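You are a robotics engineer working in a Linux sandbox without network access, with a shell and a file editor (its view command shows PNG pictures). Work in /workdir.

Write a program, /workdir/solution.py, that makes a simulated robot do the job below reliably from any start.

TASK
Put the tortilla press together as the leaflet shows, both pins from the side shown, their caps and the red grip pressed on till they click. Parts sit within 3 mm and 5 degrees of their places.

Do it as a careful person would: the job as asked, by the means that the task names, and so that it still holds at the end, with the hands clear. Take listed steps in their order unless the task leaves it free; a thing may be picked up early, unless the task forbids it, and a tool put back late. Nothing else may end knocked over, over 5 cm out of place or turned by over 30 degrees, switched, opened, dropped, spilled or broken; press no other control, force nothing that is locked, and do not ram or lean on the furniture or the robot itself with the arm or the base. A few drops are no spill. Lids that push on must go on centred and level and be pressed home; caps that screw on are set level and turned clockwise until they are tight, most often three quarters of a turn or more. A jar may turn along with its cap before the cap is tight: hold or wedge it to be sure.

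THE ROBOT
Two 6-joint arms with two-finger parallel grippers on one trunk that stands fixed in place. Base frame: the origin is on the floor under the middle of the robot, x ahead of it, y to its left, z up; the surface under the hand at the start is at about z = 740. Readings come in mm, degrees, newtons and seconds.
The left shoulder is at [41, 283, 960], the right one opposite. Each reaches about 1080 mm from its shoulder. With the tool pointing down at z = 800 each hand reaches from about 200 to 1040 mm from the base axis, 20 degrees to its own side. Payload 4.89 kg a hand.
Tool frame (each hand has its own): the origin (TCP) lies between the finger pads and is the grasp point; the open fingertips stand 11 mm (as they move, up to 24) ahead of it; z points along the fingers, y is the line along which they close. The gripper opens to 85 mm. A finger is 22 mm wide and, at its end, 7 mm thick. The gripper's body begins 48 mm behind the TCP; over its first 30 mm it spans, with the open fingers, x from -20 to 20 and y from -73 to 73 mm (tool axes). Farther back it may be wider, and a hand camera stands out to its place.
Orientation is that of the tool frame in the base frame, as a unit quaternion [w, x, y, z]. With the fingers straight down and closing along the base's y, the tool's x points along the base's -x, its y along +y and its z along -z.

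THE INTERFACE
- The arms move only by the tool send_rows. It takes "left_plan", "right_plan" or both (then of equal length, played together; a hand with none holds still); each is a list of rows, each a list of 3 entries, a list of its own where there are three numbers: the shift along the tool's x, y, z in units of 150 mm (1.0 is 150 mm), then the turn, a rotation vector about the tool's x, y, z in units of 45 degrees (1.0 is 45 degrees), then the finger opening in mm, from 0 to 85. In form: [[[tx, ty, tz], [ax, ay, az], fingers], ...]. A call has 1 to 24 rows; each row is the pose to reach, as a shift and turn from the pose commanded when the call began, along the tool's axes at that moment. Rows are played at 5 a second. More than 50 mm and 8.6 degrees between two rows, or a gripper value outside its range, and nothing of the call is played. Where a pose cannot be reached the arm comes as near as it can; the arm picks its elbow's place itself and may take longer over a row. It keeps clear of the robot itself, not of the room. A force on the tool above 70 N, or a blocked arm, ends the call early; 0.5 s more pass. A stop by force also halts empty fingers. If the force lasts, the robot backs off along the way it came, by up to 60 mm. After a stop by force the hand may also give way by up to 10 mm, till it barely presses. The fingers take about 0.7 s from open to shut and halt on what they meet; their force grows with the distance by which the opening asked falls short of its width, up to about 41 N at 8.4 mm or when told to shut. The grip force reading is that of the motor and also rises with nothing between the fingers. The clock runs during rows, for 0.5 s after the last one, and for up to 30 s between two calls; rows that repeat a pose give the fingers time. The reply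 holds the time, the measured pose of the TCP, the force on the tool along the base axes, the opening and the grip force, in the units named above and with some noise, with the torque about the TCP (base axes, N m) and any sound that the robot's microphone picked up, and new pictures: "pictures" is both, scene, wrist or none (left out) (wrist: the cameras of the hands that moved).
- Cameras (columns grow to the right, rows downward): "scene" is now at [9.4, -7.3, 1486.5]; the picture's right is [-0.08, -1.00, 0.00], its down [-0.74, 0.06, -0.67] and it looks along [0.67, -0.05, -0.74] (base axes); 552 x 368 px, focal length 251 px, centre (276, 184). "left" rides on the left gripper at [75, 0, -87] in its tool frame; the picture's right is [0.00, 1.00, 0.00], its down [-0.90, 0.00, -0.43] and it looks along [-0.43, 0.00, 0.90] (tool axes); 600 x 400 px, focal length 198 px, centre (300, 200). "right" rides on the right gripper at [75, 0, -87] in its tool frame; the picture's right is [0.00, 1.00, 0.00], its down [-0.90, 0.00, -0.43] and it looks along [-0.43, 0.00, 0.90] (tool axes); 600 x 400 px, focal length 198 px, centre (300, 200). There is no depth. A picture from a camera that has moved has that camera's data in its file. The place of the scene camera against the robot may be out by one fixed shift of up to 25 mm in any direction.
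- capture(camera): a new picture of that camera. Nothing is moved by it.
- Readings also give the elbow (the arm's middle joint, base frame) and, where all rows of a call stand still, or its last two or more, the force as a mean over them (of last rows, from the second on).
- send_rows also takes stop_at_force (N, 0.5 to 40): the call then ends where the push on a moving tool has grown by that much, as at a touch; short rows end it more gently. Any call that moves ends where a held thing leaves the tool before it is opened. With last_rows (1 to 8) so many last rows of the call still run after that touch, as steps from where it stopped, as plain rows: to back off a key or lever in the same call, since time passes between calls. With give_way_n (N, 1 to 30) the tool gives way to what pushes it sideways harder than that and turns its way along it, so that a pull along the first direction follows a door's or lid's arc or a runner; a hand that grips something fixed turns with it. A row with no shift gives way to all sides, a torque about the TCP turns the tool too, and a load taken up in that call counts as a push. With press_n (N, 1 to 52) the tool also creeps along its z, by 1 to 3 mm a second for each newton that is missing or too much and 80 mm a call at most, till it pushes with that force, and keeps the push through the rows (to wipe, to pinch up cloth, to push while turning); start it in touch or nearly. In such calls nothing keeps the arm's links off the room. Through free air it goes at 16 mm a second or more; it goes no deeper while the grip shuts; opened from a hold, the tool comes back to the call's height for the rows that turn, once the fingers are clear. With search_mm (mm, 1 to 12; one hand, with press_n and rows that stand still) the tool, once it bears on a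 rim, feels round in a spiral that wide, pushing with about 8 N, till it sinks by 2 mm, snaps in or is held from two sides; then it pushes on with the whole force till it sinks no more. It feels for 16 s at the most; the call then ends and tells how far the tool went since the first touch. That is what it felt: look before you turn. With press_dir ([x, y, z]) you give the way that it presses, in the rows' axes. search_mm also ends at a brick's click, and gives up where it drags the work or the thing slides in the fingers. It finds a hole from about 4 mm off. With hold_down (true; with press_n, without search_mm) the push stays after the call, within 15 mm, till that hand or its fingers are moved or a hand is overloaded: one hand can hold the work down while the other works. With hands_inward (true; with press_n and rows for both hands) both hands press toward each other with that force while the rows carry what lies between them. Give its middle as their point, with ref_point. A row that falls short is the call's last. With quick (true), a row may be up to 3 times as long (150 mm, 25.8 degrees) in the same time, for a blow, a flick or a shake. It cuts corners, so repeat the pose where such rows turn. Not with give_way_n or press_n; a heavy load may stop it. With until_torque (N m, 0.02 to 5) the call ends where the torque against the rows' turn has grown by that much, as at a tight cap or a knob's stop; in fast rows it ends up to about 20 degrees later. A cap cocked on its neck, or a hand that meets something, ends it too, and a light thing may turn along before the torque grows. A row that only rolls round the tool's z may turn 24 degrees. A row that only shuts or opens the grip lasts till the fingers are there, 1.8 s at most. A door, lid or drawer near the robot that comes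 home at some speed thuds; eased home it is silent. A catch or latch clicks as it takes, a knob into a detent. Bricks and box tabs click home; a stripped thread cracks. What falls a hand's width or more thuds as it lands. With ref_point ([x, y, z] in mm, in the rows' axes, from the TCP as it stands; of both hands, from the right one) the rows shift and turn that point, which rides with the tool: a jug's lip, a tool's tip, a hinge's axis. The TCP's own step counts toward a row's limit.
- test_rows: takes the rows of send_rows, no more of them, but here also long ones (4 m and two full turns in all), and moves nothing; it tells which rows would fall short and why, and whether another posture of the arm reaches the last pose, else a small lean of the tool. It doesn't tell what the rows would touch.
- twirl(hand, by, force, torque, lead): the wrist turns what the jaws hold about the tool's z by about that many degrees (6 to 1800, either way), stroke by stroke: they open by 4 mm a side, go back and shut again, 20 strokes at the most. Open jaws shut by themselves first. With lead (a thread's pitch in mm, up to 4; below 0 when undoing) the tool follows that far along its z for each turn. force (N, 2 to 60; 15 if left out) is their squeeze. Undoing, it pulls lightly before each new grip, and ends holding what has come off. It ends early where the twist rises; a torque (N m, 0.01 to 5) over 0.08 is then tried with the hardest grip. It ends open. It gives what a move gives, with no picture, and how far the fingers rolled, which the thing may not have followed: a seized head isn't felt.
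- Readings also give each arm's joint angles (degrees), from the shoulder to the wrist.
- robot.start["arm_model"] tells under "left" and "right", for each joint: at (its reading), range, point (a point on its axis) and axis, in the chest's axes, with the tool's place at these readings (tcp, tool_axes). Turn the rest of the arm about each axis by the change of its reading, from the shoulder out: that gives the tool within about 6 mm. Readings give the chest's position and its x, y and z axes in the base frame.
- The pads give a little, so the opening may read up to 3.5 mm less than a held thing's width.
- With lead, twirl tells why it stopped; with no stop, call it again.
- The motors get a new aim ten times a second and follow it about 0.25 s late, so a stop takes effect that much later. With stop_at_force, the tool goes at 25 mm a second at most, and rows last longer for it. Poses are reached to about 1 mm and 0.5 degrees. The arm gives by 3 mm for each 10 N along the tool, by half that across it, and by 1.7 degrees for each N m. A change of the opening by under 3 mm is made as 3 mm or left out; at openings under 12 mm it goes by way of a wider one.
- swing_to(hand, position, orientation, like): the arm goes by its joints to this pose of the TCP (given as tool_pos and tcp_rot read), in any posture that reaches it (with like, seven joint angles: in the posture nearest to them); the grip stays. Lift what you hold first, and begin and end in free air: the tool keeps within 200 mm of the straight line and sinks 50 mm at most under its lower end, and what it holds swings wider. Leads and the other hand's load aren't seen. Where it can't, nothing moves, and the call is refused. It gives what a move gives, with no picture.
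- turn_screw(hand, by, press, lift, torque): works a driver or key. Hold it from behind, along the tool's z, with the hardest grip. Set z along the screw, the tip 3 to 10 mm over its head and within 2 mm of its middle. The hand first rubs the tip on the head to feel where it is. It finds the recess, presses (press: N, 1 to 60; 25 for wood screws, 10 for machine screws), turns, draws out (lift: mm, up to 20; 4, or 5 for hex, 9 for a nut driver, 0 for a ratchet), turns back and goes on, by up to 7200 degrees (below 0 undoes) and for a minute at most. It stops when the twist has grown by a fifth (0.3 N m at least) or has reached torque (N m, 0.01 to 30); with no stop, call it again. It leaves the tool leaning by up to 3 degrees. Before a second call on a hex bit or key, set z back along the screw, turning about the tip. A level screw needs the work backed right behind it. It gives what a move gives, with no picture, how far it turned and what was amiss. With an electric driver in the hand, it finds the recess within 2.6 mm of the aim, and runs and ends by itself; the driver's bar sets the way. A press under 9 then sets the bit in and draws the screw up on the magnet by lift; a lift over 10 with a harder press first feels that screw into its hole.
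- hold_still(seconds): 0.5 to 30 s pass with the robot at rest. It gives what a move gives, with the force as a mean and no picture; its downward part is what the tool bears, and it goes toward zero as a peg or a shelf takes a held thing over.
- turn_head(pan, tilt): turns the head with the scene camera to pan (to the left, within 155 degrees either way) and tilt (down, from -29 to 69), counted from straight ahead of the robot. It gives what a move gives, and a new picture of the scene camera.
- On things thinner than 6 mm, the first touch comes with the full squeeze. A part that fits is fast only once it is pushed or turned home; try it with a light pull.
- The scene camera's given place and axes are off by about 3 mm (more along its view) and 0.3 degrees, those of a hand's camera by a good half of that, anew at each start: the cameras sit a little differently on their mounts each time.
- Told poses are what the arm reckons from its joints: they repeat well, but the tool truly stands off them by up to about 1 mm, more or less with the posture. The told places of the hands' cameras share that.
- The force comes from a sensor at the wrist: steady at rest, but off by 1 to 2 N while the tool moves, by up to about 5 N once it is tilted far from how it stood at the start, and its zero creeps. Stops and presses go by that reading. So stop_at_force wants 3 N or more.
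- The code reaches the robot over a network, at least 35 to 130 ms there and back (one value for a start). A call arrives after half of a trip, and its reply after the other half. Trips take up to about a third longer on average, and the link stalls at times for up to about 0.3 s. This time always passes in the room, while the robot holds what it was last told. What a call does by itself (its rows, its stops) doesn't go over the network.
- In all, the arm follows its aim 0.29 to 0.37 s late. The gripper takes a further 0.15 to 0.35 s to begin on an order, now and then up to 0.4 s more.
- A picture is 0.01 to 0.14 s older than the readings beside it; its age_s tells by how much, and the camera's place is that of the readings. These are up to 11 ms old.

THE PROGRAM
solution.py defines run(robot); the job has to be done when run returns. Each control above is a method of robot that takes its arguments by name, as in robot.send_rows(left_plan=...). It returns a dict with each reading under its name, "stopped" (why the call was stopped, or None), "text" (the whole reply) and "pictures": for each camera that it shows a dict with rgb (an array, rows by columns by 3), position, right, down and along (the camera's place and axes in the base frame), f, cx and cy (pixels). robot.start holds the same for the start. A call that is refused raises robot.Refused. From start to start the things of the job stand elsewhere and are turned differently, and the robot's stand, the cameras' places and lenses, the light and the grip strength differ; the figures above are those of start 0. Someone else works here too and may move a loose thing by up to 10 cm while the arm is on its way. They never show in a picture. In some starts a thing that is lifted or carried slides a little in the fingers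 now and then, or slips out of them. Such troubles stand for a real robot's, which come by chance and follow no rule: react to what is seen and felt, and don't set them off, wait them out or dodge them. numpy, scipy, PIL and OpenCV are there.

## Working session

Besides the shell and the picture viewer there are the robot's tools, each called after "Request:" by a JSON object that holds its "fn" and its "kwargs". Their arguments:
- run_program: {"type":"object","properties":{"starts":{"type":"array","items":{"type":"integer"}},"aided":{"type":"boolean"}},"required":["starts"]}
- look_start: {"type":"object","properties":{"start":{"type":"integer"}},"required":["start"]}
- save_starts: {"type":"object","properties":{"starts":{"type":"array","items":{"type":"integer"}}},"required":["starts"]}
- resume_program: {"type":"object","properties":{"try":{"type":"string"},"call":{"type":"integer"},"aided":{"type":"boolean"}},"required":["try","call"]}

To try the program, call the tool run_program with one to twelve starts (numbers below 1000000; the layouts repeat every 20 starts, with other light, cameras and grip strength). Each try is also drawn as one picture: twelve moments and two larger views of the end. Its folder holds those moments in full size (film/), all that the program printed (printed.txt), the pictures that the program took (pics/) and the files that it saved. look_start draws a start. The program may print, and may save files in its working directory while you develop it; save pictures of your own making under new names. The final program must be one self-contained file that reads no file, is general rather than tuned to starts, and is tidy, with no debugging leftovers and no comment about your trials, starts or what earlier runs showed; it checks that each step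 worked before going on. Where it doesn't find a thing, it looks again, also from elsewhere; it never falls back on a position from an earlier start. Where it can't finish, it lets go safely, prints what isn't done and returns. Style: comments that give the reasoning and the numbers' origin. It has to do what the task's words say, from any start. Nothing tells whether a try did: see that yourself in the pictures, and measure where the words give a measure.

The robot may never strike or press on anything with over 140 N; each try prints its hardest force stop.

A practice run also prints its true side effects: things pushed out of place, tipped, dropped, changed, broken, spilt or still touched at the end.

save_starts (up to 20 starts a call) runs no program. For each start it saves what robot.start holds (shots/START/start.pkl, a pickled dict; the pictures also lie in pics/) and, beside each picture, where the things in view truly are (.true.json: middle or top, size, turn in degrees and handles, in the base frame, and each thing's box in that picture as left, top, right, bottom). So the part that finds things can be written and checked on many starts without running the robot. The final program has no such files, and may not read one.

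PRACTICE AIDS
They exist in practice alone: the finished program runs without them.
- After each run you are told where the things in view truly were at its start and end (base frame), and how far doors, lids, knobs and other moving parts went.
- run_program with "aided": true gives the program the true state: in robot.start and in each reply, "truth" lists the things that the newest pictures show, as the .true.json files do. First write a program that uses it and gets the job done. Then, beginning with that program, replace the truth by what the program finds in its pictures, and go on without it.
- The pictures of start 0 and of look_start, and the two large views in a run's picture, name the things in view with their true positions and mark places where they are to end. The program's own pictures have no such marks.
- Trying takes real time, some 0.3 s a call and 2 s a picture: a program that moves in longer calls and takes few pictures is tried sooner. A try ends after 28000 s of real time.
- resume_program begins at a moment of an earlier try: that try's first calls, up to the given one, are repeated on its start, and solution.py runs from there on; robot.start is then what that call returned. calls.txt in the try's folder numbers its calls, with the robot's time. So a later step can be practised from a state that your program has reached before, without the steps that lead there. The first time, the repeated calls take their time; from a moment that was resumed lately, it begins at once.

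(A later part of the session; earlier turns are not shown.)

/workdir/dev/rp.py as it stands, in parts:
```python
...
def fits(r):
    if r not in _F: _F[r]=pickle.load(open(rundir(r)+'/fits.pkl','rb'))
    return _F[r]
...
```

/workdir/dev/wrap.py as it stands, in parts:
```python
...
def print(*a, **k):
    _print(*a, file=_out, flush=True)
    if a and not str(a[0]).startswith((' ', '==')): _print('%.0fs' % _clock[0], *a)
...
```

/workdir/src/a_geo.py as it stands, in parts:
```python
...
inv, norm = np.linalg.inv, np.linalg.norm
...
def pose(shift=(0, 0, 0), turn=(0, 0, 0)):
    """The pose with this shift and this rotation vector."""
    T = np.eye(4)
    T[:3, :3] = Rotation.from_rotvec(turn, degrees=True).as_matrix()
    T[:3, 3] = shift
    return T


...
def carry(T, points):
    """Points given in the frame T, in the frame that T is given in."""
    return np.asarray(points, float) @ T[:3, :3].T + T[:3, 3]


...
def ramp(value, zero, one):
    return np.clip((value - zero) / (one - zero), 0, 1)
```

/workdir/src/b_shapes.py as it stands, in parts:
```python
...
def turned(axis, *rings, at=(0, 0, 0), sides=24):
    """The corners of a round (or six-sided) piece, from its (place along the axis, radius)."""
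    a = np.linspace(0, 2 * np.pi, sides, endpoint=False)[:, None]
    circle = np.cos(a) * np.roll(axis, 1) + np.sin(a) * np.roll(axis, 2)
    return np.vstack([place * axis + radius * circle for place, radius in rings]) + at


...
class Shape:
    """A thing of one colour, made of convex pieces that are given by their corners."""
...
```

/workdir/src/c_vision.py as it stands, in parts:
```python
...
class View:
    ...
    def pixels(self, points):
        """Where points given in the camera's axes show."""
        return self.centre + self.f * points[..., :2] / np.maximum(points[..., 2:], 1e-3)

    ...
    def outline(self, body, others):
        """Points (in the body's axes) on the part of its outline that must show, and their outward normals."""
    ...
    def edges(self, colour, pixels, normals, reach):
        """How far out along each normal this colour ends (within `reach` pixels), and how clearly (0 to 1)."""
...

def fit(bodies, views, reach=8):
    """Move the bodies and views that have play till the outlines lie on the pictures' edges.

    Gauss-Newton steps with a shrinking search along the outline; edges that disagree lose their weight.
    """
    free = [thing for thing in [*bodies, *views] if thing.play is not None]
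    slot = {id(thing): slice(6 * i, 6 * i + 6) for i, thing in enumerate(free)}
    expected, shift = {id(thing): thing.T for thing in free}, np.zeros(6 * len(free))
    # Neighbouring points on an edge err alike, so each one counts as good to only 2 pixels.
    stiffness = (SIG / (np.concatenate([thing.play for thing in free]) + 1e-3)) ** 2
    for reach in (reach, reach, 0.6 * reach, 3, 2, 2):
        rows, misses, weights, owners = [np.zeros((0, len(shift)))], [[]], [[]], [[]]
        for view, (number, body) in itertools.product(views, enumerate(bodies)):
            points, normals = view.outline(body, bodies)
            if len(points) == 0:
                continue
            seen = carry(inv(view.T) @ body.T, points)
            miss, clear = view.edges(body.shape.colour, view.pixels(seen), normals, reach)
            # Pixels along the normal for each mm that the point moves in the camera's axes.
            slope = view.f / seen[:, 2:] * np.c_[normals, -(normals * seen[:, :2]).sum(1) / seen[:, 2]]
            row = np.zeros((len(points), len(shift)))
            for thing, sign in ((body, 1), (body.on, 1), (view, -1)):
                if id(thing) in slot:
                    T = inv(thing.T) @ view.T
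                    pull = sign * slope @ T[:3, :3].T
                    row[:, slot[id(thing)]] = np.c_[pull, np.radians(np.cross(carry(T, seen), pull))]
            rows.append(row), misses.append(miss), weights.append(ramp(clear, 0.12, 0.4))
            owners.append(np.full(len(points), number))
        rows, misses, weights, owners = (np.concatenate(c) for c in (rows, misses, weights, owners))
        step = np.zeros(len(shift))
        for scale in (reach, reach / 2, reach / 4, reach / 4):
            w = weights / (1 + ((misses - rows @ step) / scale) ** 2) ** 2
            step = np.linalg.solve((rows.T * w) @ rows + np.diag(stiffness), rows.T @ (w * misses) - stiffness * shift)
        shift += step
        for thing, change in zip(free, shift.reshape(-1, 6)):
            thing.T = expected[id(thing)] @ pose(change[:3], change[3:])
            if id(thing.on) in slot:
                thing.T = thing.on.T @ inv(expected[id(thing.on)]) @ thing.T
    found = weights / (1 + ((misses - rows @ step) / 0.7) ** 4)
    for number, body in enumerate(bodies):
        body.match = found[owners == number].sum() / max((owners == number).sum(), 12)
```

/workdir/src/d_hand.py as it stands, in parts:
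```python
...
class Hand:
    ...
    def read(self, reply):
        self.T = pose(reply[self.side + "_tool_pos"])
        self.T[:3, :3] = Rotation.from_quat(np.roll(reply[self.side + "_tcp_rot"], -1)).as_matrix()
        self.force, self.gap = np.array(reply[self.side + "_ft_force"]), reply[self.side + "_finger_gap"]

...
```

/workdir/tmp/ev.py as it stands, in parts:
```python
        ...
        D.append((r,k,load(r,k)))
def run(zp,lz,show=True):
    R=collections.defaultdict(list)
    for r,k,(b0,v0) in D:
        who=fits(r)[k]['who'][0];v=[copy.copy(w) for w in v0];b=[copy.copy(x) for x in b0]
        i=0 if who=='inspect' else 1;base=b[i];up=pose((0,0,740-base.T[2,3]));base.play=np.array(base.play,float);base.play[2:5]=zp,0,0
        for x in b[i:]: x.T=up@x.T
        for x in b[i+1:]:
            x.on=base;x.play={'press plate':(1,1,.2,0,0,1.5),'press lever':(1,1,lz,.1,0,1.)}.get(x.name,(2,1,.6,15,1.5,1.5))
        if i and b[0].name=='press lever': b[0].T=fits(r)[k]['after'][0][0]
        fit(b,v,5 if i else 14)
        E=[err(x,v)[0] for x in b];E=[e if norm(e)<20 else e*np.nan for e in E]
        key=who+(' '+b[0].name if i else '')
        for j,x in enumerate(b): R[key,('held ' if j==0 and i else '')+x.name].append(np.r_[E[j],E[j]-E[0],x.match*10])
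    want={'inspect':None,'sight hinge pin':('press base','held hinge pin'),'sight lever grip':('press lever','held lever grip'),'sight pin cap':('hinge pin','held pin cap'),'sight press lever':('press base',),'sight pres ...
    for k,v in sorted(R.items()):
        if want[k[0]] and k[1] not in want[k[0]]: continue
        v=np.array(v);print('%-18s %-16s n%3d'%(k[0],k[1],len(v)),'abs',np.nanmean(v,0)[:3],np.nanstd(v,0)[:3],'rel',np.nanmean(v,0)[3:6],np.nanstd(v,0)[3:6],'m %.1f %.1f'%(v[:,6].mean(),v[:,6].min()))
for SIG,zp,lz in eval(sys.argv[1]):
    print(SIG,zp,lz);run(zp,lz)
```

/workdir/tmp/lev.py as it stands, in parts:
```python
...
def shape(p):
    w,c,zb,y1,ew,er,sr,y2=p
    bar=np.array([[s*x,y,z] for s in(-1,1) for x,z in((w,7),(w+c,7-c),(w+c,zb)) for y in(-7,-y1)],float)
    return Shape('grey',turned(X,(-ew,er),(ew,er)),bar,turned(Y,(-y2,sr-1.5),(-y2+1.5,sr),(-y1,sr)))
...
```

View /workdir/tmp/o.png

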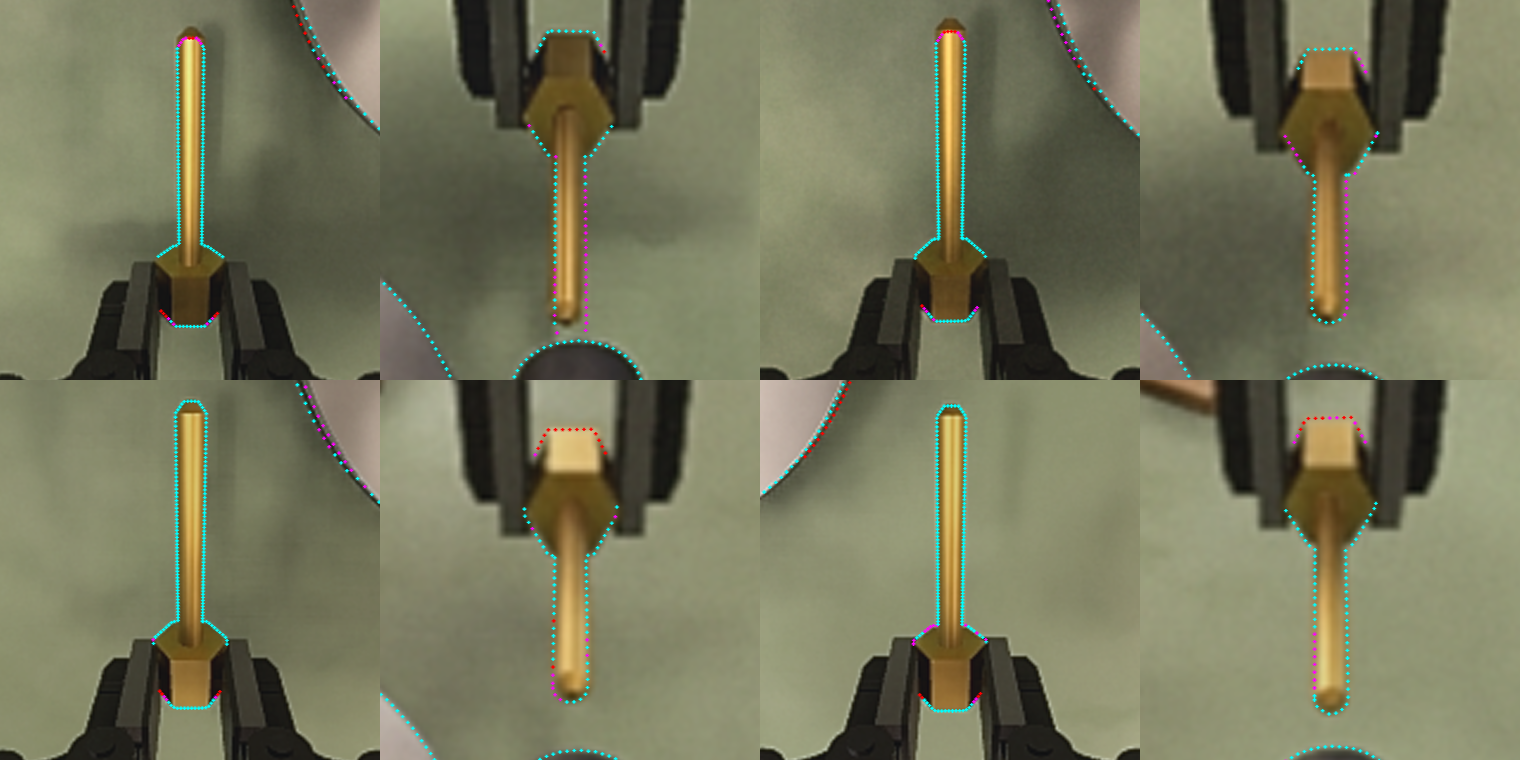

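```bash
cd /workdir && python - <<'EOF'
p='src/c_vision.py';s=open(p).read()
s=s[:s.index("def fit(")]+'''def fit(bodies, views, reach=8):
    """Move the bodies and views that have play till the outlines lie on the pictures' edges.

    Gauss-Newton steps with a shrinking search along the outline; edges that disagree lose their weight.
    Blur and mirroring swell or shrink an outline by some tenths of a pixel. That is an unknown of its
    own for each body in each view, or it would be mistaken for a change of distance.
    """
    free = [thing for thing in [*bodies, *views] if thing.play is not None]
    slot = {id(thing): slice(6 * i, 6 * i + 6) for i, thing in enumerate(free)}
    expected = {id(thing): thing.T for thing in free}
    pairs = list(itertools.product(views, enumerate(bodies)))
    play = np.concatenate([thing.play for thing in free] + [np.full(len(pairs), SW)]) + 1e-3
    # Neighbouring points on an edge err alike, so each one counts as good to only 2 pixels.
    stiffness, shift = (SIG / play) ** 2, np.zeros(len(play))
    for reach in (reach, reach, 0.6 * reach, 3, 2, 2):
        shift[6 * len(free):] = 0
        rows, misses, weights, owners = [np.zeros((0, len(shift)))], [[]], [[]], [[]]
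        for swell, (view, (number, body)) in enumerate(pairs, 6 * len(free)):
            points, normals = view.outline(body, bodies)
            if len(points) == 0:
                continue
            seen = carry(inv(view.T) @ body.T, points)
            miss, clear = view.edges(body.shape.colour, view.pixels(seen), normals, reach)
            # Pixels along the normal for each mm that the point moves in the camera's axes.
            slope = view.f / seen[:, 2:] * np.c_[normals, -(normals * seen[:, :2]).sum(1) / seen[:, 2]]
            row = np.zeros((len(points), len(shift)))
            row[:, swell] = 1
            for thing, sign in ((body, 1), (body.on, 1), (view, -1)):
                if id(thing) in slot:
                    T = inv(thing.T) @ view.T
                    pull = sign * slope @ T[:3, :3].T
                    row[:, slot[id(thing)]] = np.c_[pull, np.radians(np.cross(carry(T, seen), pull))]
            rows.append(row)
            misses.append(miss)
            weights.append(ramp(clear, 0.12, 0.4))
            owners.append(np.full(len(points), number))
        rows, misses, weights, owners = (np.concatenate(c) for c in (rows, misses, weights, owners))
        step = np.zeros(len(shift))
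        for scale in (reach, reach / 2, reach / 4, reach / 4):
            w = weights / (1 + ((misses - rows @ step) / scale) ** 2) ** 2
            step = np.linalg.solve((rows.T * w) @ rows + np.diag(stiffness), rows.T @ (w * misses) - stiffness * shift)
        shift += step
        for thing in free:
            change = shift[slot[id(thing)]]
            thing.T = expected[id(thing)] @ pose(change[:3], change[3:])
            if id(thing.on) in slot:
                thing.T = thing.on.T @ inv(expected[id(thing.on)]) @ thing.T
    found = weights / (1 + ((misses - rows @ step) / 0.7) ** 4)
    for number, body in enumerate(bodies):
        body.match = found[owners == number].sum() / max((owners == number).sum(), 12)


'''
open(p,'w').write(s)
p='tmp/ev.py';s=open(p).read()
s=s.replace("for SIG,zp,lz in eval(sys.argv[1]):\n    print(SIG,zp,lz)","for SIG,SW,zp,lz in eval(sys.argv[1]):\n    print(SIG,SW,zp,lz)")
s=s.replace("        fit(b,v,5 if i else 14)","""        if i and b[0].name=='hinge pin':
            b[0].shape=PIN2;b[0].T=fits(r)[k-1]['bodies'][0][1] if r in('12.0',) else b[0].T
        fit(b,v,5 if i else 14)""")
s=s.replace("def run(","PIN2=Shape('brass',turned(X,(0,9.24),(15,9.24),(17,7.5),sides=6),turned(X,(-55,1.5),(-53,2.9),(0,2.9)))\ndef run(")
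open(p,'w').write(s)
EOF
timeout 570 python tmp/ev.py '[(2,.4,.7,.2),(1,.4,.5,.2)]' 2>/dev/null
```

```text
2 0.4 0.7 0.2
inspect            hinge pin        n 20 abs [ 0.4 -0.2  0. ] [0.5 0.6 0.6] rel [-0.4 -0.3  0.2] [0.3 0.6 0.5] m 7.8 4.2
inspect            lever grip       n  4 abs [0.1 0.1 0.3] [0.3 0.3 0.2] rel [-0.7 -0.   0.5] [0.2 0.3 0.2] m 9.9 9.8
inspect            pin cap          n 20 abs [ 0.3 -0.1  0. ] [0.5 0.4 0.5] rel [-0.5 -0.1  0.2] [0.5 0.4 0.5] m 8.8 7.5
inspect            press base       n 27 abs [ 0.8  0.  -0.2] [0.5 0.3 0.2] rel [0. 0. 0.] [0. 0. 0.] m 6.6 5.2
inspect            press lever      n 10 abs [ 1.2 -0.4 -0.1] [2.3 0.6 0.2] rel [ 0.5 -0.4  0. ] [2.3 0.6 0. ] m 8.0 4.7
inspect            press plate      n 22 abs [ 0.5 -0.1  0.4] [0.5 0.4 0.2] rel [-0.4 -0.1  0.5] [0.3 0.4 0. ] m 9.4 9.1
sight hinge pin    held hinge pin   n 11 abs [ 0.  -1.2 -0.6] [0.5 0.8 0.9] rel [0. 0. 0.] [0. 0. 0.] m 8.9 7.8
sight hinge pin    press base       n 11 abs [ 0.2  0.4 -0.1] [0.7 0.5 0.3] rel [0.1 1.6 0.4] [0.6 0.9 0.9] m 4.6 3.8
sight lever grip   held lever grip  n  5 abs [ 0.5  0.3 -0.7] [0.2 0.3 0.4] rel [0. 0. 0.] [0. 0. 0.] m 8.2 7.9
sight lever grip   press lever      n  5 abs [ 1.4 -0.1 -0.1] [0.7 0.2 0.1] rel [ 0.9 -0.4  0.6] [0.5 0.3 0.4] m 7.2 6.2
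sight pin cap      held pin cap     n 11 abs [-0.  -0.7 -0.2] [0.5 0.5 0.4] rel [0. 0. 0.] [0. 0. 0.] m 7.9 4.9
sight pin cap      hinge pin        n 16 abs [ 0.1 -1.3  0.2] [0.4 0.7 0.6] rel [ 0.  -0.7  0.4] [0.6 0.5 0.7] m 7.7 6.3
sight press lever  press base       n  6 abs [-0.1  0.  -0.2] [0.5 0.4 0.2] rel [1.1 0.4 2.4] [1.5 0.6 2.6] m 6.1 3.4
sight press plate  press base       n  6 abs [ 0.8  0.1 -0.2] [0.4 0.3 0. ] rel [ 0.1  0.2 -0.5] [0.4 0.4 0.3] m 8.4 8.2
1 0.4 0.5 0.2
inspect            hinge pin        n 20 abs [ 0.3 -0.2  0.1] [0.5 0.6 0.6] rel [-0.5 -0.2  0.2] [0.4 0.6 0.6] m 7.8 4.2
inspect            lever grip       n  4 abs [0.1 0.1 0.4] [0.3 0.3 0.2] rel [-0.7  0.   0.5] [0.1 0.3 0.2] m 9.9 9.8
inspect            pin cap          n 20 abs [ 0.3 -0.1  0.1] [0.5 0.4 0.5] rel [-0.5 -0.1  0.2] [0.4 0.4 0.5] m 8.8 7.8
inspect            press base       n 27 abs [ 0.8  0.  -0.1] [0.4 0.3 0.2] rel [0. 0. 0.] [0. 0. 0.] m 6.8 5.3
inspect            press lever      n 10 abs [ 0.7 -0.4 -0. ] [0.6 0.6 0.2] rel [-0.  -0.3 -0. ] [0.6 0.6 0. ] m 8.4 7.1
inspect            press plate      n 22 abs [ 0.5 -0.1  0.5] [0.5 0.4 0.2] rel [-0.4 -0.1  0.6] [0.3 0.4 0. ] m 9.4 9.1
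sight hinge pin    held hinge pin   n 11 abs [ 0.  -0.9 -0.1] [0.4 0.8 0.8] rel [0. 0. 0.] [0. 0. 0.] m 9.1 8.3
sight hinge pin    press base       n 11 abs [ 0.2  0.6 -0.1] [0.7 0.6 0.3] rel [ 0.1  1.5 -0. ] [0.6 0.9 0.8] m 5.0 4.2
sight lever grip   held lever grip  n  5 abs [ 0.5  0.2 -0.7] [0.1 0.4 0.3] rel [0. 0. 0.] [0. 0. 0.] m 8.6 8.4
sight lever grip   press lever      n  5 abs [ 1.1 -0.4  0. ] [0.7 0.3 0.1] rel [ 0.5 -0.6  0.7] [0.6 0.4 0.3] m 8.2 7.9
sight pin cap      held pin cap     n 11 abs [-0.  -1.1 -0.7] [0.4 0.5 0.5] rel [0. 0. 0.] [0. 0. 0.] m 7.5 4.4
sight pin cap      hinge pin        n 16 abs [-0.1 -1.9 -0. ] [0.7 0.8 0.6] rel [-0.1 -0.8  0.7] [0.9 0.6 0.7] m 8.2 7.2
sight press lever  press base       n  6 abs [-0.1 -0.1 -0.1] [0.5 0.4 0.2] rel [0.8 0.3 0.7] [1.9 0.5 5.4] m 6.1 3.5
sight press plate  press base       n  6 abs [ 0.8  0.  -0.1] [0.4 0.3 0. ] rel [ 0.1  0.1 -0.8] [0.4 0.4 0.3] m 8.7 8.5
```

```bash
cd /workdir && ls && cat build.sh && wc -l src/*.py dev/*.py && cat src/a_geo.py src/b_shapes.py
```

```text
__pycache__
build.sh
dev
lib0.py
pics
runs
shots
solution.py
src
start0
tmp
#!/bin/bash
cd /workdir
cat src/*.py > solution.py
[ "$1" = final ] || cat dev/wrap.py >> solution.py
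python -m py_compile solution.py && wc -l solution.py
   56 src/a_geo.py
   80 src/b_shapes.py
  195 src/c_vision.py
  119 src/d_hand.py
  454 src/e_job.py
    6 dev/data.py
   58 dev/fit2.py
   63 dev/fitdims.py
   77 dev/geo0.py
   65 dev/mot0.py
   22 dev/rp.py
   29 dev/vt.py
   77 dev/wrap.py
 1301 total
import copy
import itertools

import cv2
import numpy as np
from scipy import ndimage
from scipy.spatial import ConvexHull
from scipy.spatial.transform import Rotation

X, Y, Z = np.eye(3)
inv, norm = np.linalg.inv, np.linalg.norm


# ------------------------------------------------------------------ poses
# A pose is a 4 x 4 matrix. Lengths are in mm, angles in degrees, forces in N.

def pose(shift=(0, 0, 0), turn=(0, 0, 0)):
    """The pose with this shift and this rotation vector."""
    T = np.eye(4)
    T[:3, :3] = Rotation.from_rotvec(turn, degrees=True).as_matrix()
    T[:3, 3] = shift
    return T


def twist(T):
    """The shift and the rotation vector of a pose, as six numbers."""
    return np.r_[T[:3, 3], Rotation.from_matrix(T[:3, :3]).as_rotvec(degrees=True)]


def carry(T, points):
    """Points given in the frame T, in the frame that T is given in."""
    return np.asarray(points, float) @ T[:3, :3].T + T[:3, 3]


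def raised(T, by):
    return pose(by * Z) @ T


def heading(T):
    """The compass direction of a frame's x axis."""
    return np.degrees(np.arctan2(T[1, 0], T[0, 0]))


def wrap(angle):
    return (angle + 180) % 360 - 180


def upright(position, camera_side=180):
    """A tool with its fingers down; its camera stands out in this compass direction."""
    return pose(position, camera_side * Z) @ pose(turn=180 * X)


def ramp(value, zero, one):
    return np.clip((value - zero) / (one - zero), 0, 1)


# ------------------------------------------------------------------ shapes
# Sizes were measured on close pictures of the parts and with the fingers.

def box(x0, x1, y0, y1, z0, z1):
    return np.array(list(itertools.product((x0, x1), (y0, y1), (z0, z1))), float)


def turned(axis, *rings, at=(0, 0, 0), sides=24):
    """The corners of a round (or six-sided) piece, from its (place along the axis, radius)."""
    a = np.linspace(0, 2 * np.pi, sides, endpoint=False)[:, None]
    circle = np.cos(a) * np.roll(axis, 1) + np.sin(a) * np.roll(axis, 2)
    return np.vstack([place * axis + radius * circle for place, radius in rings]) + at


def lug(x0, x1, y, z):
    """One cheek of a fork: a post with a round top about the pin's hole."""
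    return np.vstack([turned(X, (x0, 11), (x1, 11), at=(0, y, z)), box(x0, x1, y - 11, y + 11, 20, z)])


class Shape:
    """A thing of one colour, made of convex pieces that are given by their corners."""

    def __init__(self, colour, *pieces):
        self.colour, self.pieces = colour, pieces
        self.faces = [np.unique(ConvexHull(p).equations.round(6), axis=0) for p in pieces]

    def hit(self, eye, rays):
        """At which multiple of each ray from the eye it meets the shape (inf: nowhere)."""
        first = np.full(len(rays), np.inf)
        for faces in self.faces:
            slope = rays @ faces[:, :3].T + 1e-12
            t = -(faces[:, :3] @ eye + faces[:, 3]) / slope
            enter, leave = np.where(slope < 0, t, 0).max(1), np.where(slope > 0, t, np.inf).min(1)
            first = np.where(enter < leave, np.minimum(first, enter), first)
        return first


# The base's frame lies on the table under the disc's middle, with y toward the tall fork.
# The leaflet has both pins go in from its +x side.
LOW, TALL = np.array([0, -99, 33.]), np.array([0, 101, 57.])    # the forks' holes
BASE = Shape("black", turned(Z, (18, 83), (23, 83), sides=64), box(-22, 22, -114, 116, 18, 23),
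             *[lug(x, x + 10, *hole[1:]) for x in (-22, 12) for hole in (LOW, TALL)],
             box(-12, 12, -113, -110, 20, 31), box(-12, 12, 111, 115, 20, 55), box(-12, 12, 89, 112, 20, 47))
# The plate's frame lies under its disc's middle, with the eye toward -y.
PLATE = Shape("grey", turned(Z, (0, 83), (3.5, 83), sides=64),
              np.array([[x, y, z] for x in (-6, 6) for y, z in
                        ((-92, 3), (-92, 14), (-20, 27), (60, 27), (82, 10), (82, 3))]),
              turned(X, (-11, 10), (11, 10), at=(0, -99, 10)))
# The lever's frame lies in its eye, with the bar and the spigot toward -y. Its flanks mirror what is
# round it, so only the top of the bar (16 by 14 mm) and of the spigot (12 mm thick) show as grey.
LEVER = Shape("grey", turned(X, (-10.7, 9.8), (10.7, 9.8)), box(-7.1, 7.1, -164.5, -7, 5, 7),
              turned(Y, (-214, 4), (-213, 5), (-164.5, 5), at=(0, 0, 1)))
# Pin, cap and grip lie along x, with the head or the closed end toward +x. The pin's frame lies
# under its head, the others' in their middle.
PIN = Shape("brass", turned(X, (0, 9.24), (15, 9.24), (17, 7.5), sides=6), turned(X, (-55, 1.5), (-53, 3), (0, 3)))
CAP = Shape("black", turned(X, (-8.5, 9.24), (6.5, 9.24), (8.5, 7.3), sides=6))
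GRIP = Shape("red", turned(X, (-35, 13.3), (32, 13.3), (35, 10), sides=6))


def fingertip(gap):
    """How far the fingertips stand ahead of the TCP: 11 mm open, 24 mm shut, on the links' arc."""
    return np.sqrt(57 ** 2 - (gap / 2 - 6) ** 2) - 33


def pads(gap, near=11):
    tip = fingertip(gap)
    return [box(-11, near, s * gap / 2, s * (gap / 2 + 7.5), tip - 37, tip) for s in (-1, 1)]


def linkage(gap):
    """Generous bounds on the gripper behind its pads, with the camera: they hide what lies behind."""
    tip, g = fingertip(gap), gap / 2
    return [np.vstack([box(-11, 11, s * (g + 3), s * (g + 13), tip - 9, tip - 8),
                       box(-15, 15, s * (g + 1), s * (g + 24), tip - 50, tip - 35)]) for s in (-1, 1)] + [
        np.vstack([box(-20, 20, s * (g - 1), s * (g + 27), tip - 50, tip - 42),
                   box(-20, 20, s * 5, s * 73, -80, -60)]) for s in (-1, 1)] + [
        np.vstack([box(-21, 21, -40, 40, -50, -48), box(-40, 40, -45, 45, -250, -85)]),
        box(40, 100, -25, 25, -135, -100)]
```

```bash
cd /workdir && cat src/c_vision.py
```

```text
# ------------------------------------------------------------------ seeing

class Body:
    """A shape at a pose. A fit may move it by about `play` (shifts and turns in its own axes),
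    and moves it along with the body that it is `on`."""

    def __init__(self, shape, T, play=None, on=None):
        self.shape, self.T, self.play, self.on = shape, T, play, on
        self.match = 0      # the share of its outline that the last fit found in the pictures


class View:
    """A picture from the camera pose T, with the bodies (grippers) that stood in it.

    Light and colour cast differ, so colours are judged against the table's in the same picture:
    by the log ratios red/green and blue/green, which shadows leave alone, and by log brightness.
    The limits lie between the values measured on the table (0, 0, 0), on bare metal (0.3, 0.45, 0.3),
    wood (0.75, -0.4, 0.1), brass (0.8, -1.2, 0.1), the grip (2.7, 0.1, -1.3) and black (0.3, 0.5, -2.4).
    """

    def __init__(self, picture, T, hiders=(), play=None):
        self.T, self.hiders, self.play, self.on = T, list(hiders), play, None
        self.f, self.centre = picture["f"], np.array([picture["cx"], picture["cy"]]) - 0.5
        self.size = np.array(picture["rgb"].shape[1::-1])
        light = (picture["rgb"].astype("f4") / 255) ** 2.2 + 0.002
        red, green, blue = np.log(light).transpose(2, 0, 1)
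        greenness = 2 * green - red - blue
        lit = green > np.percentile(green, 35)
        table = lit & (green - red > np.percentile((green - red)[lit], 75) - 0.1) & (greenness > 0.3)
        self.light = light / np.median(light[table] if table.any() else light[lit], 0)
        red, green, blue = np.log(self.light).transpose(2, 0, 1)
        a, b, level = red - green, blue - green, (red + green + blue) / 3
        self.colours = {
            "black": ramp(level, -0.4, -3.0) * ramp(a, 1.6, 1.0),
            "grey": ramp(b, 0.05, 0.35) * ramp(level, -1.9, -1.0) * ramp(a, 1.2, 0.8),
            "brass": ramp(b, -0.45, -1.1) * ramp(a, 2.2, 1.7),
            "red": ramp(a, 1.2, 2.2),
            "any": 1 - ramp(np.hypot(a, b), 0.4, 0.15) * ramp(level, -1.9, -1.1)}

    def pixels(self, points):
        """Where points given in the camera's axes show."""
        return self.centre + self.f * points[..., :2] / np.maximum(points[..., 2:], 1e-3)

    def depth(self, body, pixels):
        """The depth at which each pixel meets a body."""
        T = inv(body.T) @ self.T
        rays = np.c_[(pixels - self.centre) / self.f, np.ones(len(pixels))]
        return body.shape.hit(T[:3, 3], rays @ T[:3, :3].T)

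    def outline(self, body, others):
        """Points (in the body's axes) on the part of its outline that must show, and their outward normals."""
        T, points, normals = inv(self.T) @ body.T, [np.zeros((0, 3))], [np.zeros((0, 2))]
        for piece in body.shape.pieces:
            corners = carry(T, piece)
            if corners[:, 2].min() < 15:
                continue
            ring = ConvexHull(self.pixels(corners)).vertices
            ring = np.r_[ring, ring[0]]
            sides = np.diff(self.pixels(corners[ring]), axis=0)
            ends = np.r_[0, np.cumsum(norm(sides, axis=1))]
            s = np.arange(0.7, ends[-1], max(1.5, ends[-1] / 400))
            side = sides[np.searchsorted(ends, s) - 1]
            points.append(np.stack([np.interp(s, ends, c) for c in piece[ring].T], 1))
            normals.append(side[:, ::-1] * (1, -1) / norm(side, axis=1)[:, None])
        points, normals = np.vstack(points), np.vstack(normals)
        seen = carry(T, points)
        pixels = self.pixels(seen)
        shows = ((pixels > 4) & (pixels < self.size - 5)).all(1)
        # An edge is lost behind a nearer thing, and in front of one of its own colour.
        for other in [*others, *self.hiders]:
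            limit = np.inf if other.shape.colour == body.shape.colour else seen[shows, 2]
            beside = pixels + (0.2 if other is body else -1.5) * normals
            shows[shows] = ((self.depth(other, (pixels + 2 * normals)[shows]) >= limit)
                            & (self.depth(other, beside[shows]) >= (limit if other is body else seen[shows, 2] - 3)))
        return points[shows], normals[shows]

    def edges(self, colour, pixels, normals, reach):
        """How far out along each normal this colour ends (within `reach` pixels), and how clearly (0 to 1)."""
        steps = np.arange(-reach - 2, reach + 2.1, 0.5)
        lines = pixels[:, None] + steps[:, None] * normals[:, None]
        share = sample(self.colours[colour], lines)
        fall = (share[:, :-8] + share[:, 2:-6] - share[:, 6:-2] - share[:, 8:]) / 2
        best = (fall * np.exp(-(steps[4:-4] / reach) ** 2 / 2)).argmax(1)
        offset, clear = steps[4 + best], fall[np.arange(len(best)), best]
        # Blur mixes light, so the true edge lies half way between the light inside and outside. That
        # is judged along the direction in colour space that shading of either side disturbs least.
        near = np.linspace(-2.5, 2.5, 21)
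        light = sample(self.light, pixels[:, None] + (offset[:, None] + near)[..., None] * normals[:, None])
        inner, outer = light[:, :3].mean(1), light[:, -3:].mean(1)
        spread = sum(c[:, :, None] * c[:, None] + 0.01 * (c ** 2).sum(1)[:, None, None] * np.eye(3)
                     for c in (inner, outer)) + 1e-6 * np.eye(3)
        way = np.linalg.solve(spread, (inner - outer)[..., None])
        inside = ((light - outer[:, None]) @ way)[..., 0] / ((inner - outer)[:, None] @ way + 1e-9)[..., 0]
        return offset + 0.25 * (ramp(inside, 0.3, 0.7).sum(1) - len(near) / 2), clear

    def chart(self, colour, xs, ys, z, hiders=()):
        """How far each cell of a level grid has this colour; nan where the cell doesn't show."""
        coarse = np.mgrid[0:self.size[1] + 1:4, 0:self.size[0] + 1:4][::-1].transpose(1, 2, 0)
        hidden = np.any([np.isfinite(self.depth(b, coarse.reshape(-1, 2))) for b in [*self.hiders, *hiders]], 0)
        cells = np.stack(np.meshgrid(xs, ys, [z], indexing="ij"), -1)[:, :, 0]
        pixels = np.clip(self.pixels(carry(inv(self.T), cells)), -9, 9999)
        shows = ((pixels > 0) & (pixels < self.size - 1)).all(-1)
        shows &= sample(hidden.reshape(coarse.shape[:2]).astype("f4"), pixels / 4) < 0.2
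        return np.where(shows, sample(self.colours[colour], pixels), np.nan)

    def search(self, shape, rest, around, radius, hiders=()):
        """Where a shape, lying as in the pose `rest` but for a turn and a shift, may be: [(score, pose)].

        The score is the share of its colour within its outline less that in a band round it. Paper in
        the band counts against it too, which rules out the parts that are printed on the leaflet.
        """
        corners = carry(rest, np.vstack(shape.pieces))
        middle = np.r_[(corners.max(0) + corners.min(0))[:2] / 2, np.median(corners[:, 2])]
        span, eye = norm(corners - middle, axis=1).max(), self.T[:3, 3]
        spot = np.r_[around[:2], middle[2]]
        cell = max(span / 50, 0.8 * norm(spot - eye) / self.f)
        half, band = int(1.2 * span / cell) + 8, np.ones((7, 7))
        grid = cell * np.arange(-int(radius / cell) - half, int(radius / cell) + half + 1)
        own, paper = (np.nan_to_num(self.chart(c, spot[0] + grid, spot[1] + grid, spot[2], hiders), nan=0.5)
                      for c in (shape.colour, "grey"))
        poses, scores = [], []
        for turn in np.linspace(0, 360, int(np.clip(0.8 * span, 24, 90)), endpoint=False):
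            poses.append(pose(spot, turn * Z) @ pose(-middle) @ rest)
            inside = np.zeros((2 * half + 1,) * 2, "u1")
            for piece in shape.pieces:
                rays = carry(poses[-1], piece) - eye
                shadow = (eye + rays * (spot[2] - eye[2]) / np.minimum(rays[:, 2:], -20) - spot)[:, 1::-1]
                cv2.fillConvexPoly(inside, cv2.convexHull(np.int32(np.rint(shadow / cell + half))), 1)
            ring = cv2.dilate(inside, band) - inside
            inside, ring = (np.float32(m / max(m.sum(), 1)) for m in (inside, ring))
            scores.append(cv2.matchTemplate(own, inside - ring, cv2.TM_CCORR))
            if shape.colour != "grey":
                scores[-1] -= cv2.matchTemplate(paper, ring, cv2.TM_CCORR) / 2
        best, turns = np.max(scores, 0), np.argmax(scores, 0)
        peaks = np.argwhere((best > 0.15) & (best == ndimage.maximum_filter(best, int(1.5 * span / cell))))
        found = [(best[i, j], pose((grid[i + half], grid[j + half], 0)) @ poses[turns[i, j]]) for i, j in peaks]
        return sorted(found, key=lambda f: -f[0])[:4]


def sample(image, pixels):
    return cv2.remap(image, pixels.astype("f4"), None, cv2.INTER_LINEAR)


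def fit(bodies, views, reach=8):
    """Move the bodies and views that have play till the outlines lie on the pictures' edges.

    Gauss-Newton steps with a shrinking search along the outline; edges that disagree lose their weight.
    Blur and mirroring swell or shrink an outline by some tenths of a pixel. That is an unknown of its
    own for each body in each view, or it would be mistaken for a change of distance.
    """
    free = [thing for thing in [*bodies, *views] if thing.play is not None]
    slot = {id(thing): slice(6 * i, 6 * i + 6) for i, thing in enumerate(free)}
    expected = {id(thing): thing.T for thing in free}
    pairs = list(itertools.product(views, enumerate(bodies)))
    play = np.concatenate([thing.play for thing in free] + [np.full(len(pairs), SW)]) + 1e-3
    # Neighbouring points on an edge err alike, so each one counts as good to only 2 pixels.
    stiffness, shift = (SIG / play) ** 2, np.zeros(len(play))
    for reach in (reach, reach, 0.6 * reach, 3, 2, 2):
        shift[6 * len(free):] = 0
        rows, misses, weights, owners = [np.zeros((0, len(shift)))], [[]], [[]], [[]]
        for swell, (view, (number, body)) in enumerate(pairs, 6 * len(free)):
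            points, normals = view.outline(body, bodies)
            if len(points) == 0:
                continue
            seen = carry(inv(view.T) @ body.T, points)
            miss, clear = view.edges(body.shape.colour, view.pixels(seen), normals, reach)
            # Pixels along the normal for each mm that the point moves in the camera's axes.
            slope = view.f / seen[:, 2:] * np.c_[normals, -(normals * seen[:, :2]).sum(1) / seen[:, 2]]
            row = np.zeros((len(points), len(shift)))
            row[:, swell] = 1
            for thing, sign in ((body, 1), (body.on, 1), (view, -1)):
                if id(thing) in slot:
                    T = inv(thing.T) @ view.T
                    pull = sign * slope @ T[:3, :3].T
                    row[:, slot[id(thing)]] = np.c_[pull, np.radians(np.cross(carry(T, seen), pull))]
            rows.append(row)
            misses.append(miss)
            weights.append(ramp(clear, 0.12, 0.4))
            owners.append(np.full(len(points), number))
        rows, misses, weights, owners = (np.concatenate(c) for c in (rows, misses, weights, owners))
        step = np.zeros(len(shift))
        for scale in (reach, reach / 2, reach / 4, reach / 4):
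            w = weights / (1 + ((misses - rows @ step) / scale) ** 2) ** 2
            step = np.linalg.solve((rows.T * w) @ rows + np.diag(stiffness), rows.T @ (w * misses) - stiffness * shift)
        shift += step
        for thing in free:
            change = shift[slot[id(thing)]]
            thing.T = expected[id(thing)] @ pose(change[:3], change[3:])
            if id(thing.on) in slot:
                thing.T = thing.on.T @ inv(expected[id(thing.on)]) @ thing.T
    found = weights / (1 + ((misses - rows @ step) / 0.7) ** 4)
    for number, body in enumerate(bodies):
        body.match = found[owners == number].sum() / max((owners == number).sum(), 12)
```

```bash
cd /workdir && cat src/d_hand.py
```

```text
# ------------------------------------------------------------------ moving

class Trouble(Exception):
    """A step did not go as it should; it may be tried again."""


class Hand:
    """One arm with its gripper and its camera."""

    def __init__(self, robot, side):
        self.robot, self.side, self.other = robot, side, None
        self.outward = 1 if side == "left" else -1
        self.read(robot.start)
        self.aim, self.opening = self.T, 85       # what was last asked of it
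        self.part = self.held = self.source = None    # what it holds, its pose in the tool, where it lay
        self.clicked = False
        picture, camera = robot.start["pictures"][side], np.eye(4)
        axes = np.transpose([picture[k] for k in ("right", "down", "along")])
        camera[:3] = np.c_[Rotation.from_matrix(axes).as_matrix(), picture["position"]]
        self.mount = inv(self.T) @ camera

    def read(self, reply):
        self.T = pose(reply[self.side + "_tool_pos"])
        self.T[:3, :3] = Rotation.from_quat(np.roll(reply[self.side + "_tcp_rot"], -1)).as_matrix()
        self.force, self.gap = np.array(reply[self.side + "_ft_force"]), reply[self.side + "_finger_gap"]

    def gripper(self):
        return Body(Shape("black", *pads(self.gap), *linkage(self.gap)), self.T)

    def picture(self):
        return self.robot.capture(camera=self.side)["pictures"][self.side]

    def look(self, play=None):
        return View(self.picture(), self.T @ self.mount, [self.gripper(), self.other.gripper()], play)

    def calibrate(self):
        """Find how the camera sits on its mount (some 2 mm off) from where the open pads show."""
        view = View(self.picture(), self.mount, [Body(Shape("any", *linkage(self.gap)), np.eye(4))],
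                    play=(3, 3, 3, 0.15, 0.15, 0.15))
        # The pads' rounded corners show as if they ended at x = 8.5.
        body = Body(Shape("any", *pads(self.gap, near=8.5)), np.eye(4))
        fit([body], [view])
        return body.match, view.T

    def arm(self, T):
        """The arm's compass direction and its stretch for a tool pose (arm_model: the first joint
        stands at x = 60, y = 420 to its side, and the wrist 134 mm inward of the arm's plane)."""
        x, y = carry(T, -242 * Z)[:2] - (60, 420 * self.outward)
        stretch = np.hypot(x, y)
        return np.degrees(np.arctan2(y, x) + self.outward * np.arcsin(min(134 / stretch, 1))), stretch

    def wrist(self, T):
        """The last joint's turn from the middle of its range of 175 degrees either way."""
        return wrap(heading(T) - 180 - self.arm(T)[0])

    def route(self, goals, step):
        """Poses through the goals, close enough for rows; the wrist never turns through its stop."""
        poses = [self.aim]
        for goal in goals:
            start = poses[-1]
            spin = self.wrist(goal) - self.wrist(start) + self.arm(goal)[0] - self.arm(start)[0]
            lean = twist(inv(pose(turn=spin * Z) @ start) @ goal)[3:]
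            shift = goal[:3, 3] - start[:3, 3]
            count = int(max(norm(shift) / step, (abs(spin) + norm(lean)) / 8)) + 1
            for t in np.arange(1, count + 1) / count:
                poses.append(pose(turn=t * spin * Z) @ start @ pose(turn=t * lean))
                poses[-1][:3, 3] = start[:3, 3] + t * shift
        return poses[1:] + poses[-1:]

    def move(self, *goals, step=40, touch=None):
        """Go through the goals. With `touch` (N) go slowly, and stop where the force grows by that much."""
        stopped = play({self: self.route(goals, 8 if touch else step)}, touch)
        if not stopped:
            miss = twist(inv(self.aim) @ self.T)
            if norm(miss[:3]) > 6 or norm(miss[3:]) > 4:
                raise Trouble(f"the {self.side} hand did not get where it should")
            # After a stop the commanded pose is known only roughly; each reading at rest narrows it down.
            self.aim = self.aim @ pose(0.4 * miss[:3], 0.4 * miss[3:])
        return stopped

    def travel(self, goal, height, opening=None):
        """Up to this height at least, across, and down to the goal."""
        self.opening = self.opening if opening is None else opening
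        height = max(height, goal[2, 3])
        self.move(raised(self.aim, max(height - self.aim[2, 3], 0)), raised(goal, height - goal[2, 3]), goal)

    def grip(self, opening):
        self.opening, self.part = opening, None
        play({self: [self.aim] * 4})


def play(paths, touch=None):
    """Send the hands along their poses together. Tells whether a touch ended it."""
    length = max(map(len, paths.values()))
    paths = {hand: path + path[-1:] * (length - len(path)) for hand, path in paths.items()}
    first = next(iter(paths))
    for begin in range(0, length, 24):
        request = {"stop_at_force": touch} if touch else {}
        for hand, path in paths.items():
            twists = [twist(inv(hand.aim) @ T) for T in path[begin:begin + 24]]
            request[hand.side + "_plan"] = [[list(t[:3] / 150), list(t[3:] / 45), hand.opening] for t in twists]
        reply = first.robot.send_rows(**request)
        for hand in (first, first.other):
            hand.read(reply)
            hand.clicked |= any(line.startswith("heard") and ("snap" in line or "click" in line)
                                for line in reply["text"].splitlines())
        for hand, path in paths.items():
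            hand.aim = hand.T if reply["stopped"] else path[:begin + 24][-1]
        for hand in (first, first.other):
            if hand.part and hand.gap < hand.part.widths[0] - 2:
                name, hand.part = hand.part.name, None
                raise Trouble(f"the {name} slipped out of the fingers")
        if reply["stopped"]:
            if touch and "as much as was asked" in reply["stopped"]:
                return True
            raise Trouble(reply["stopped"])
    return False
```

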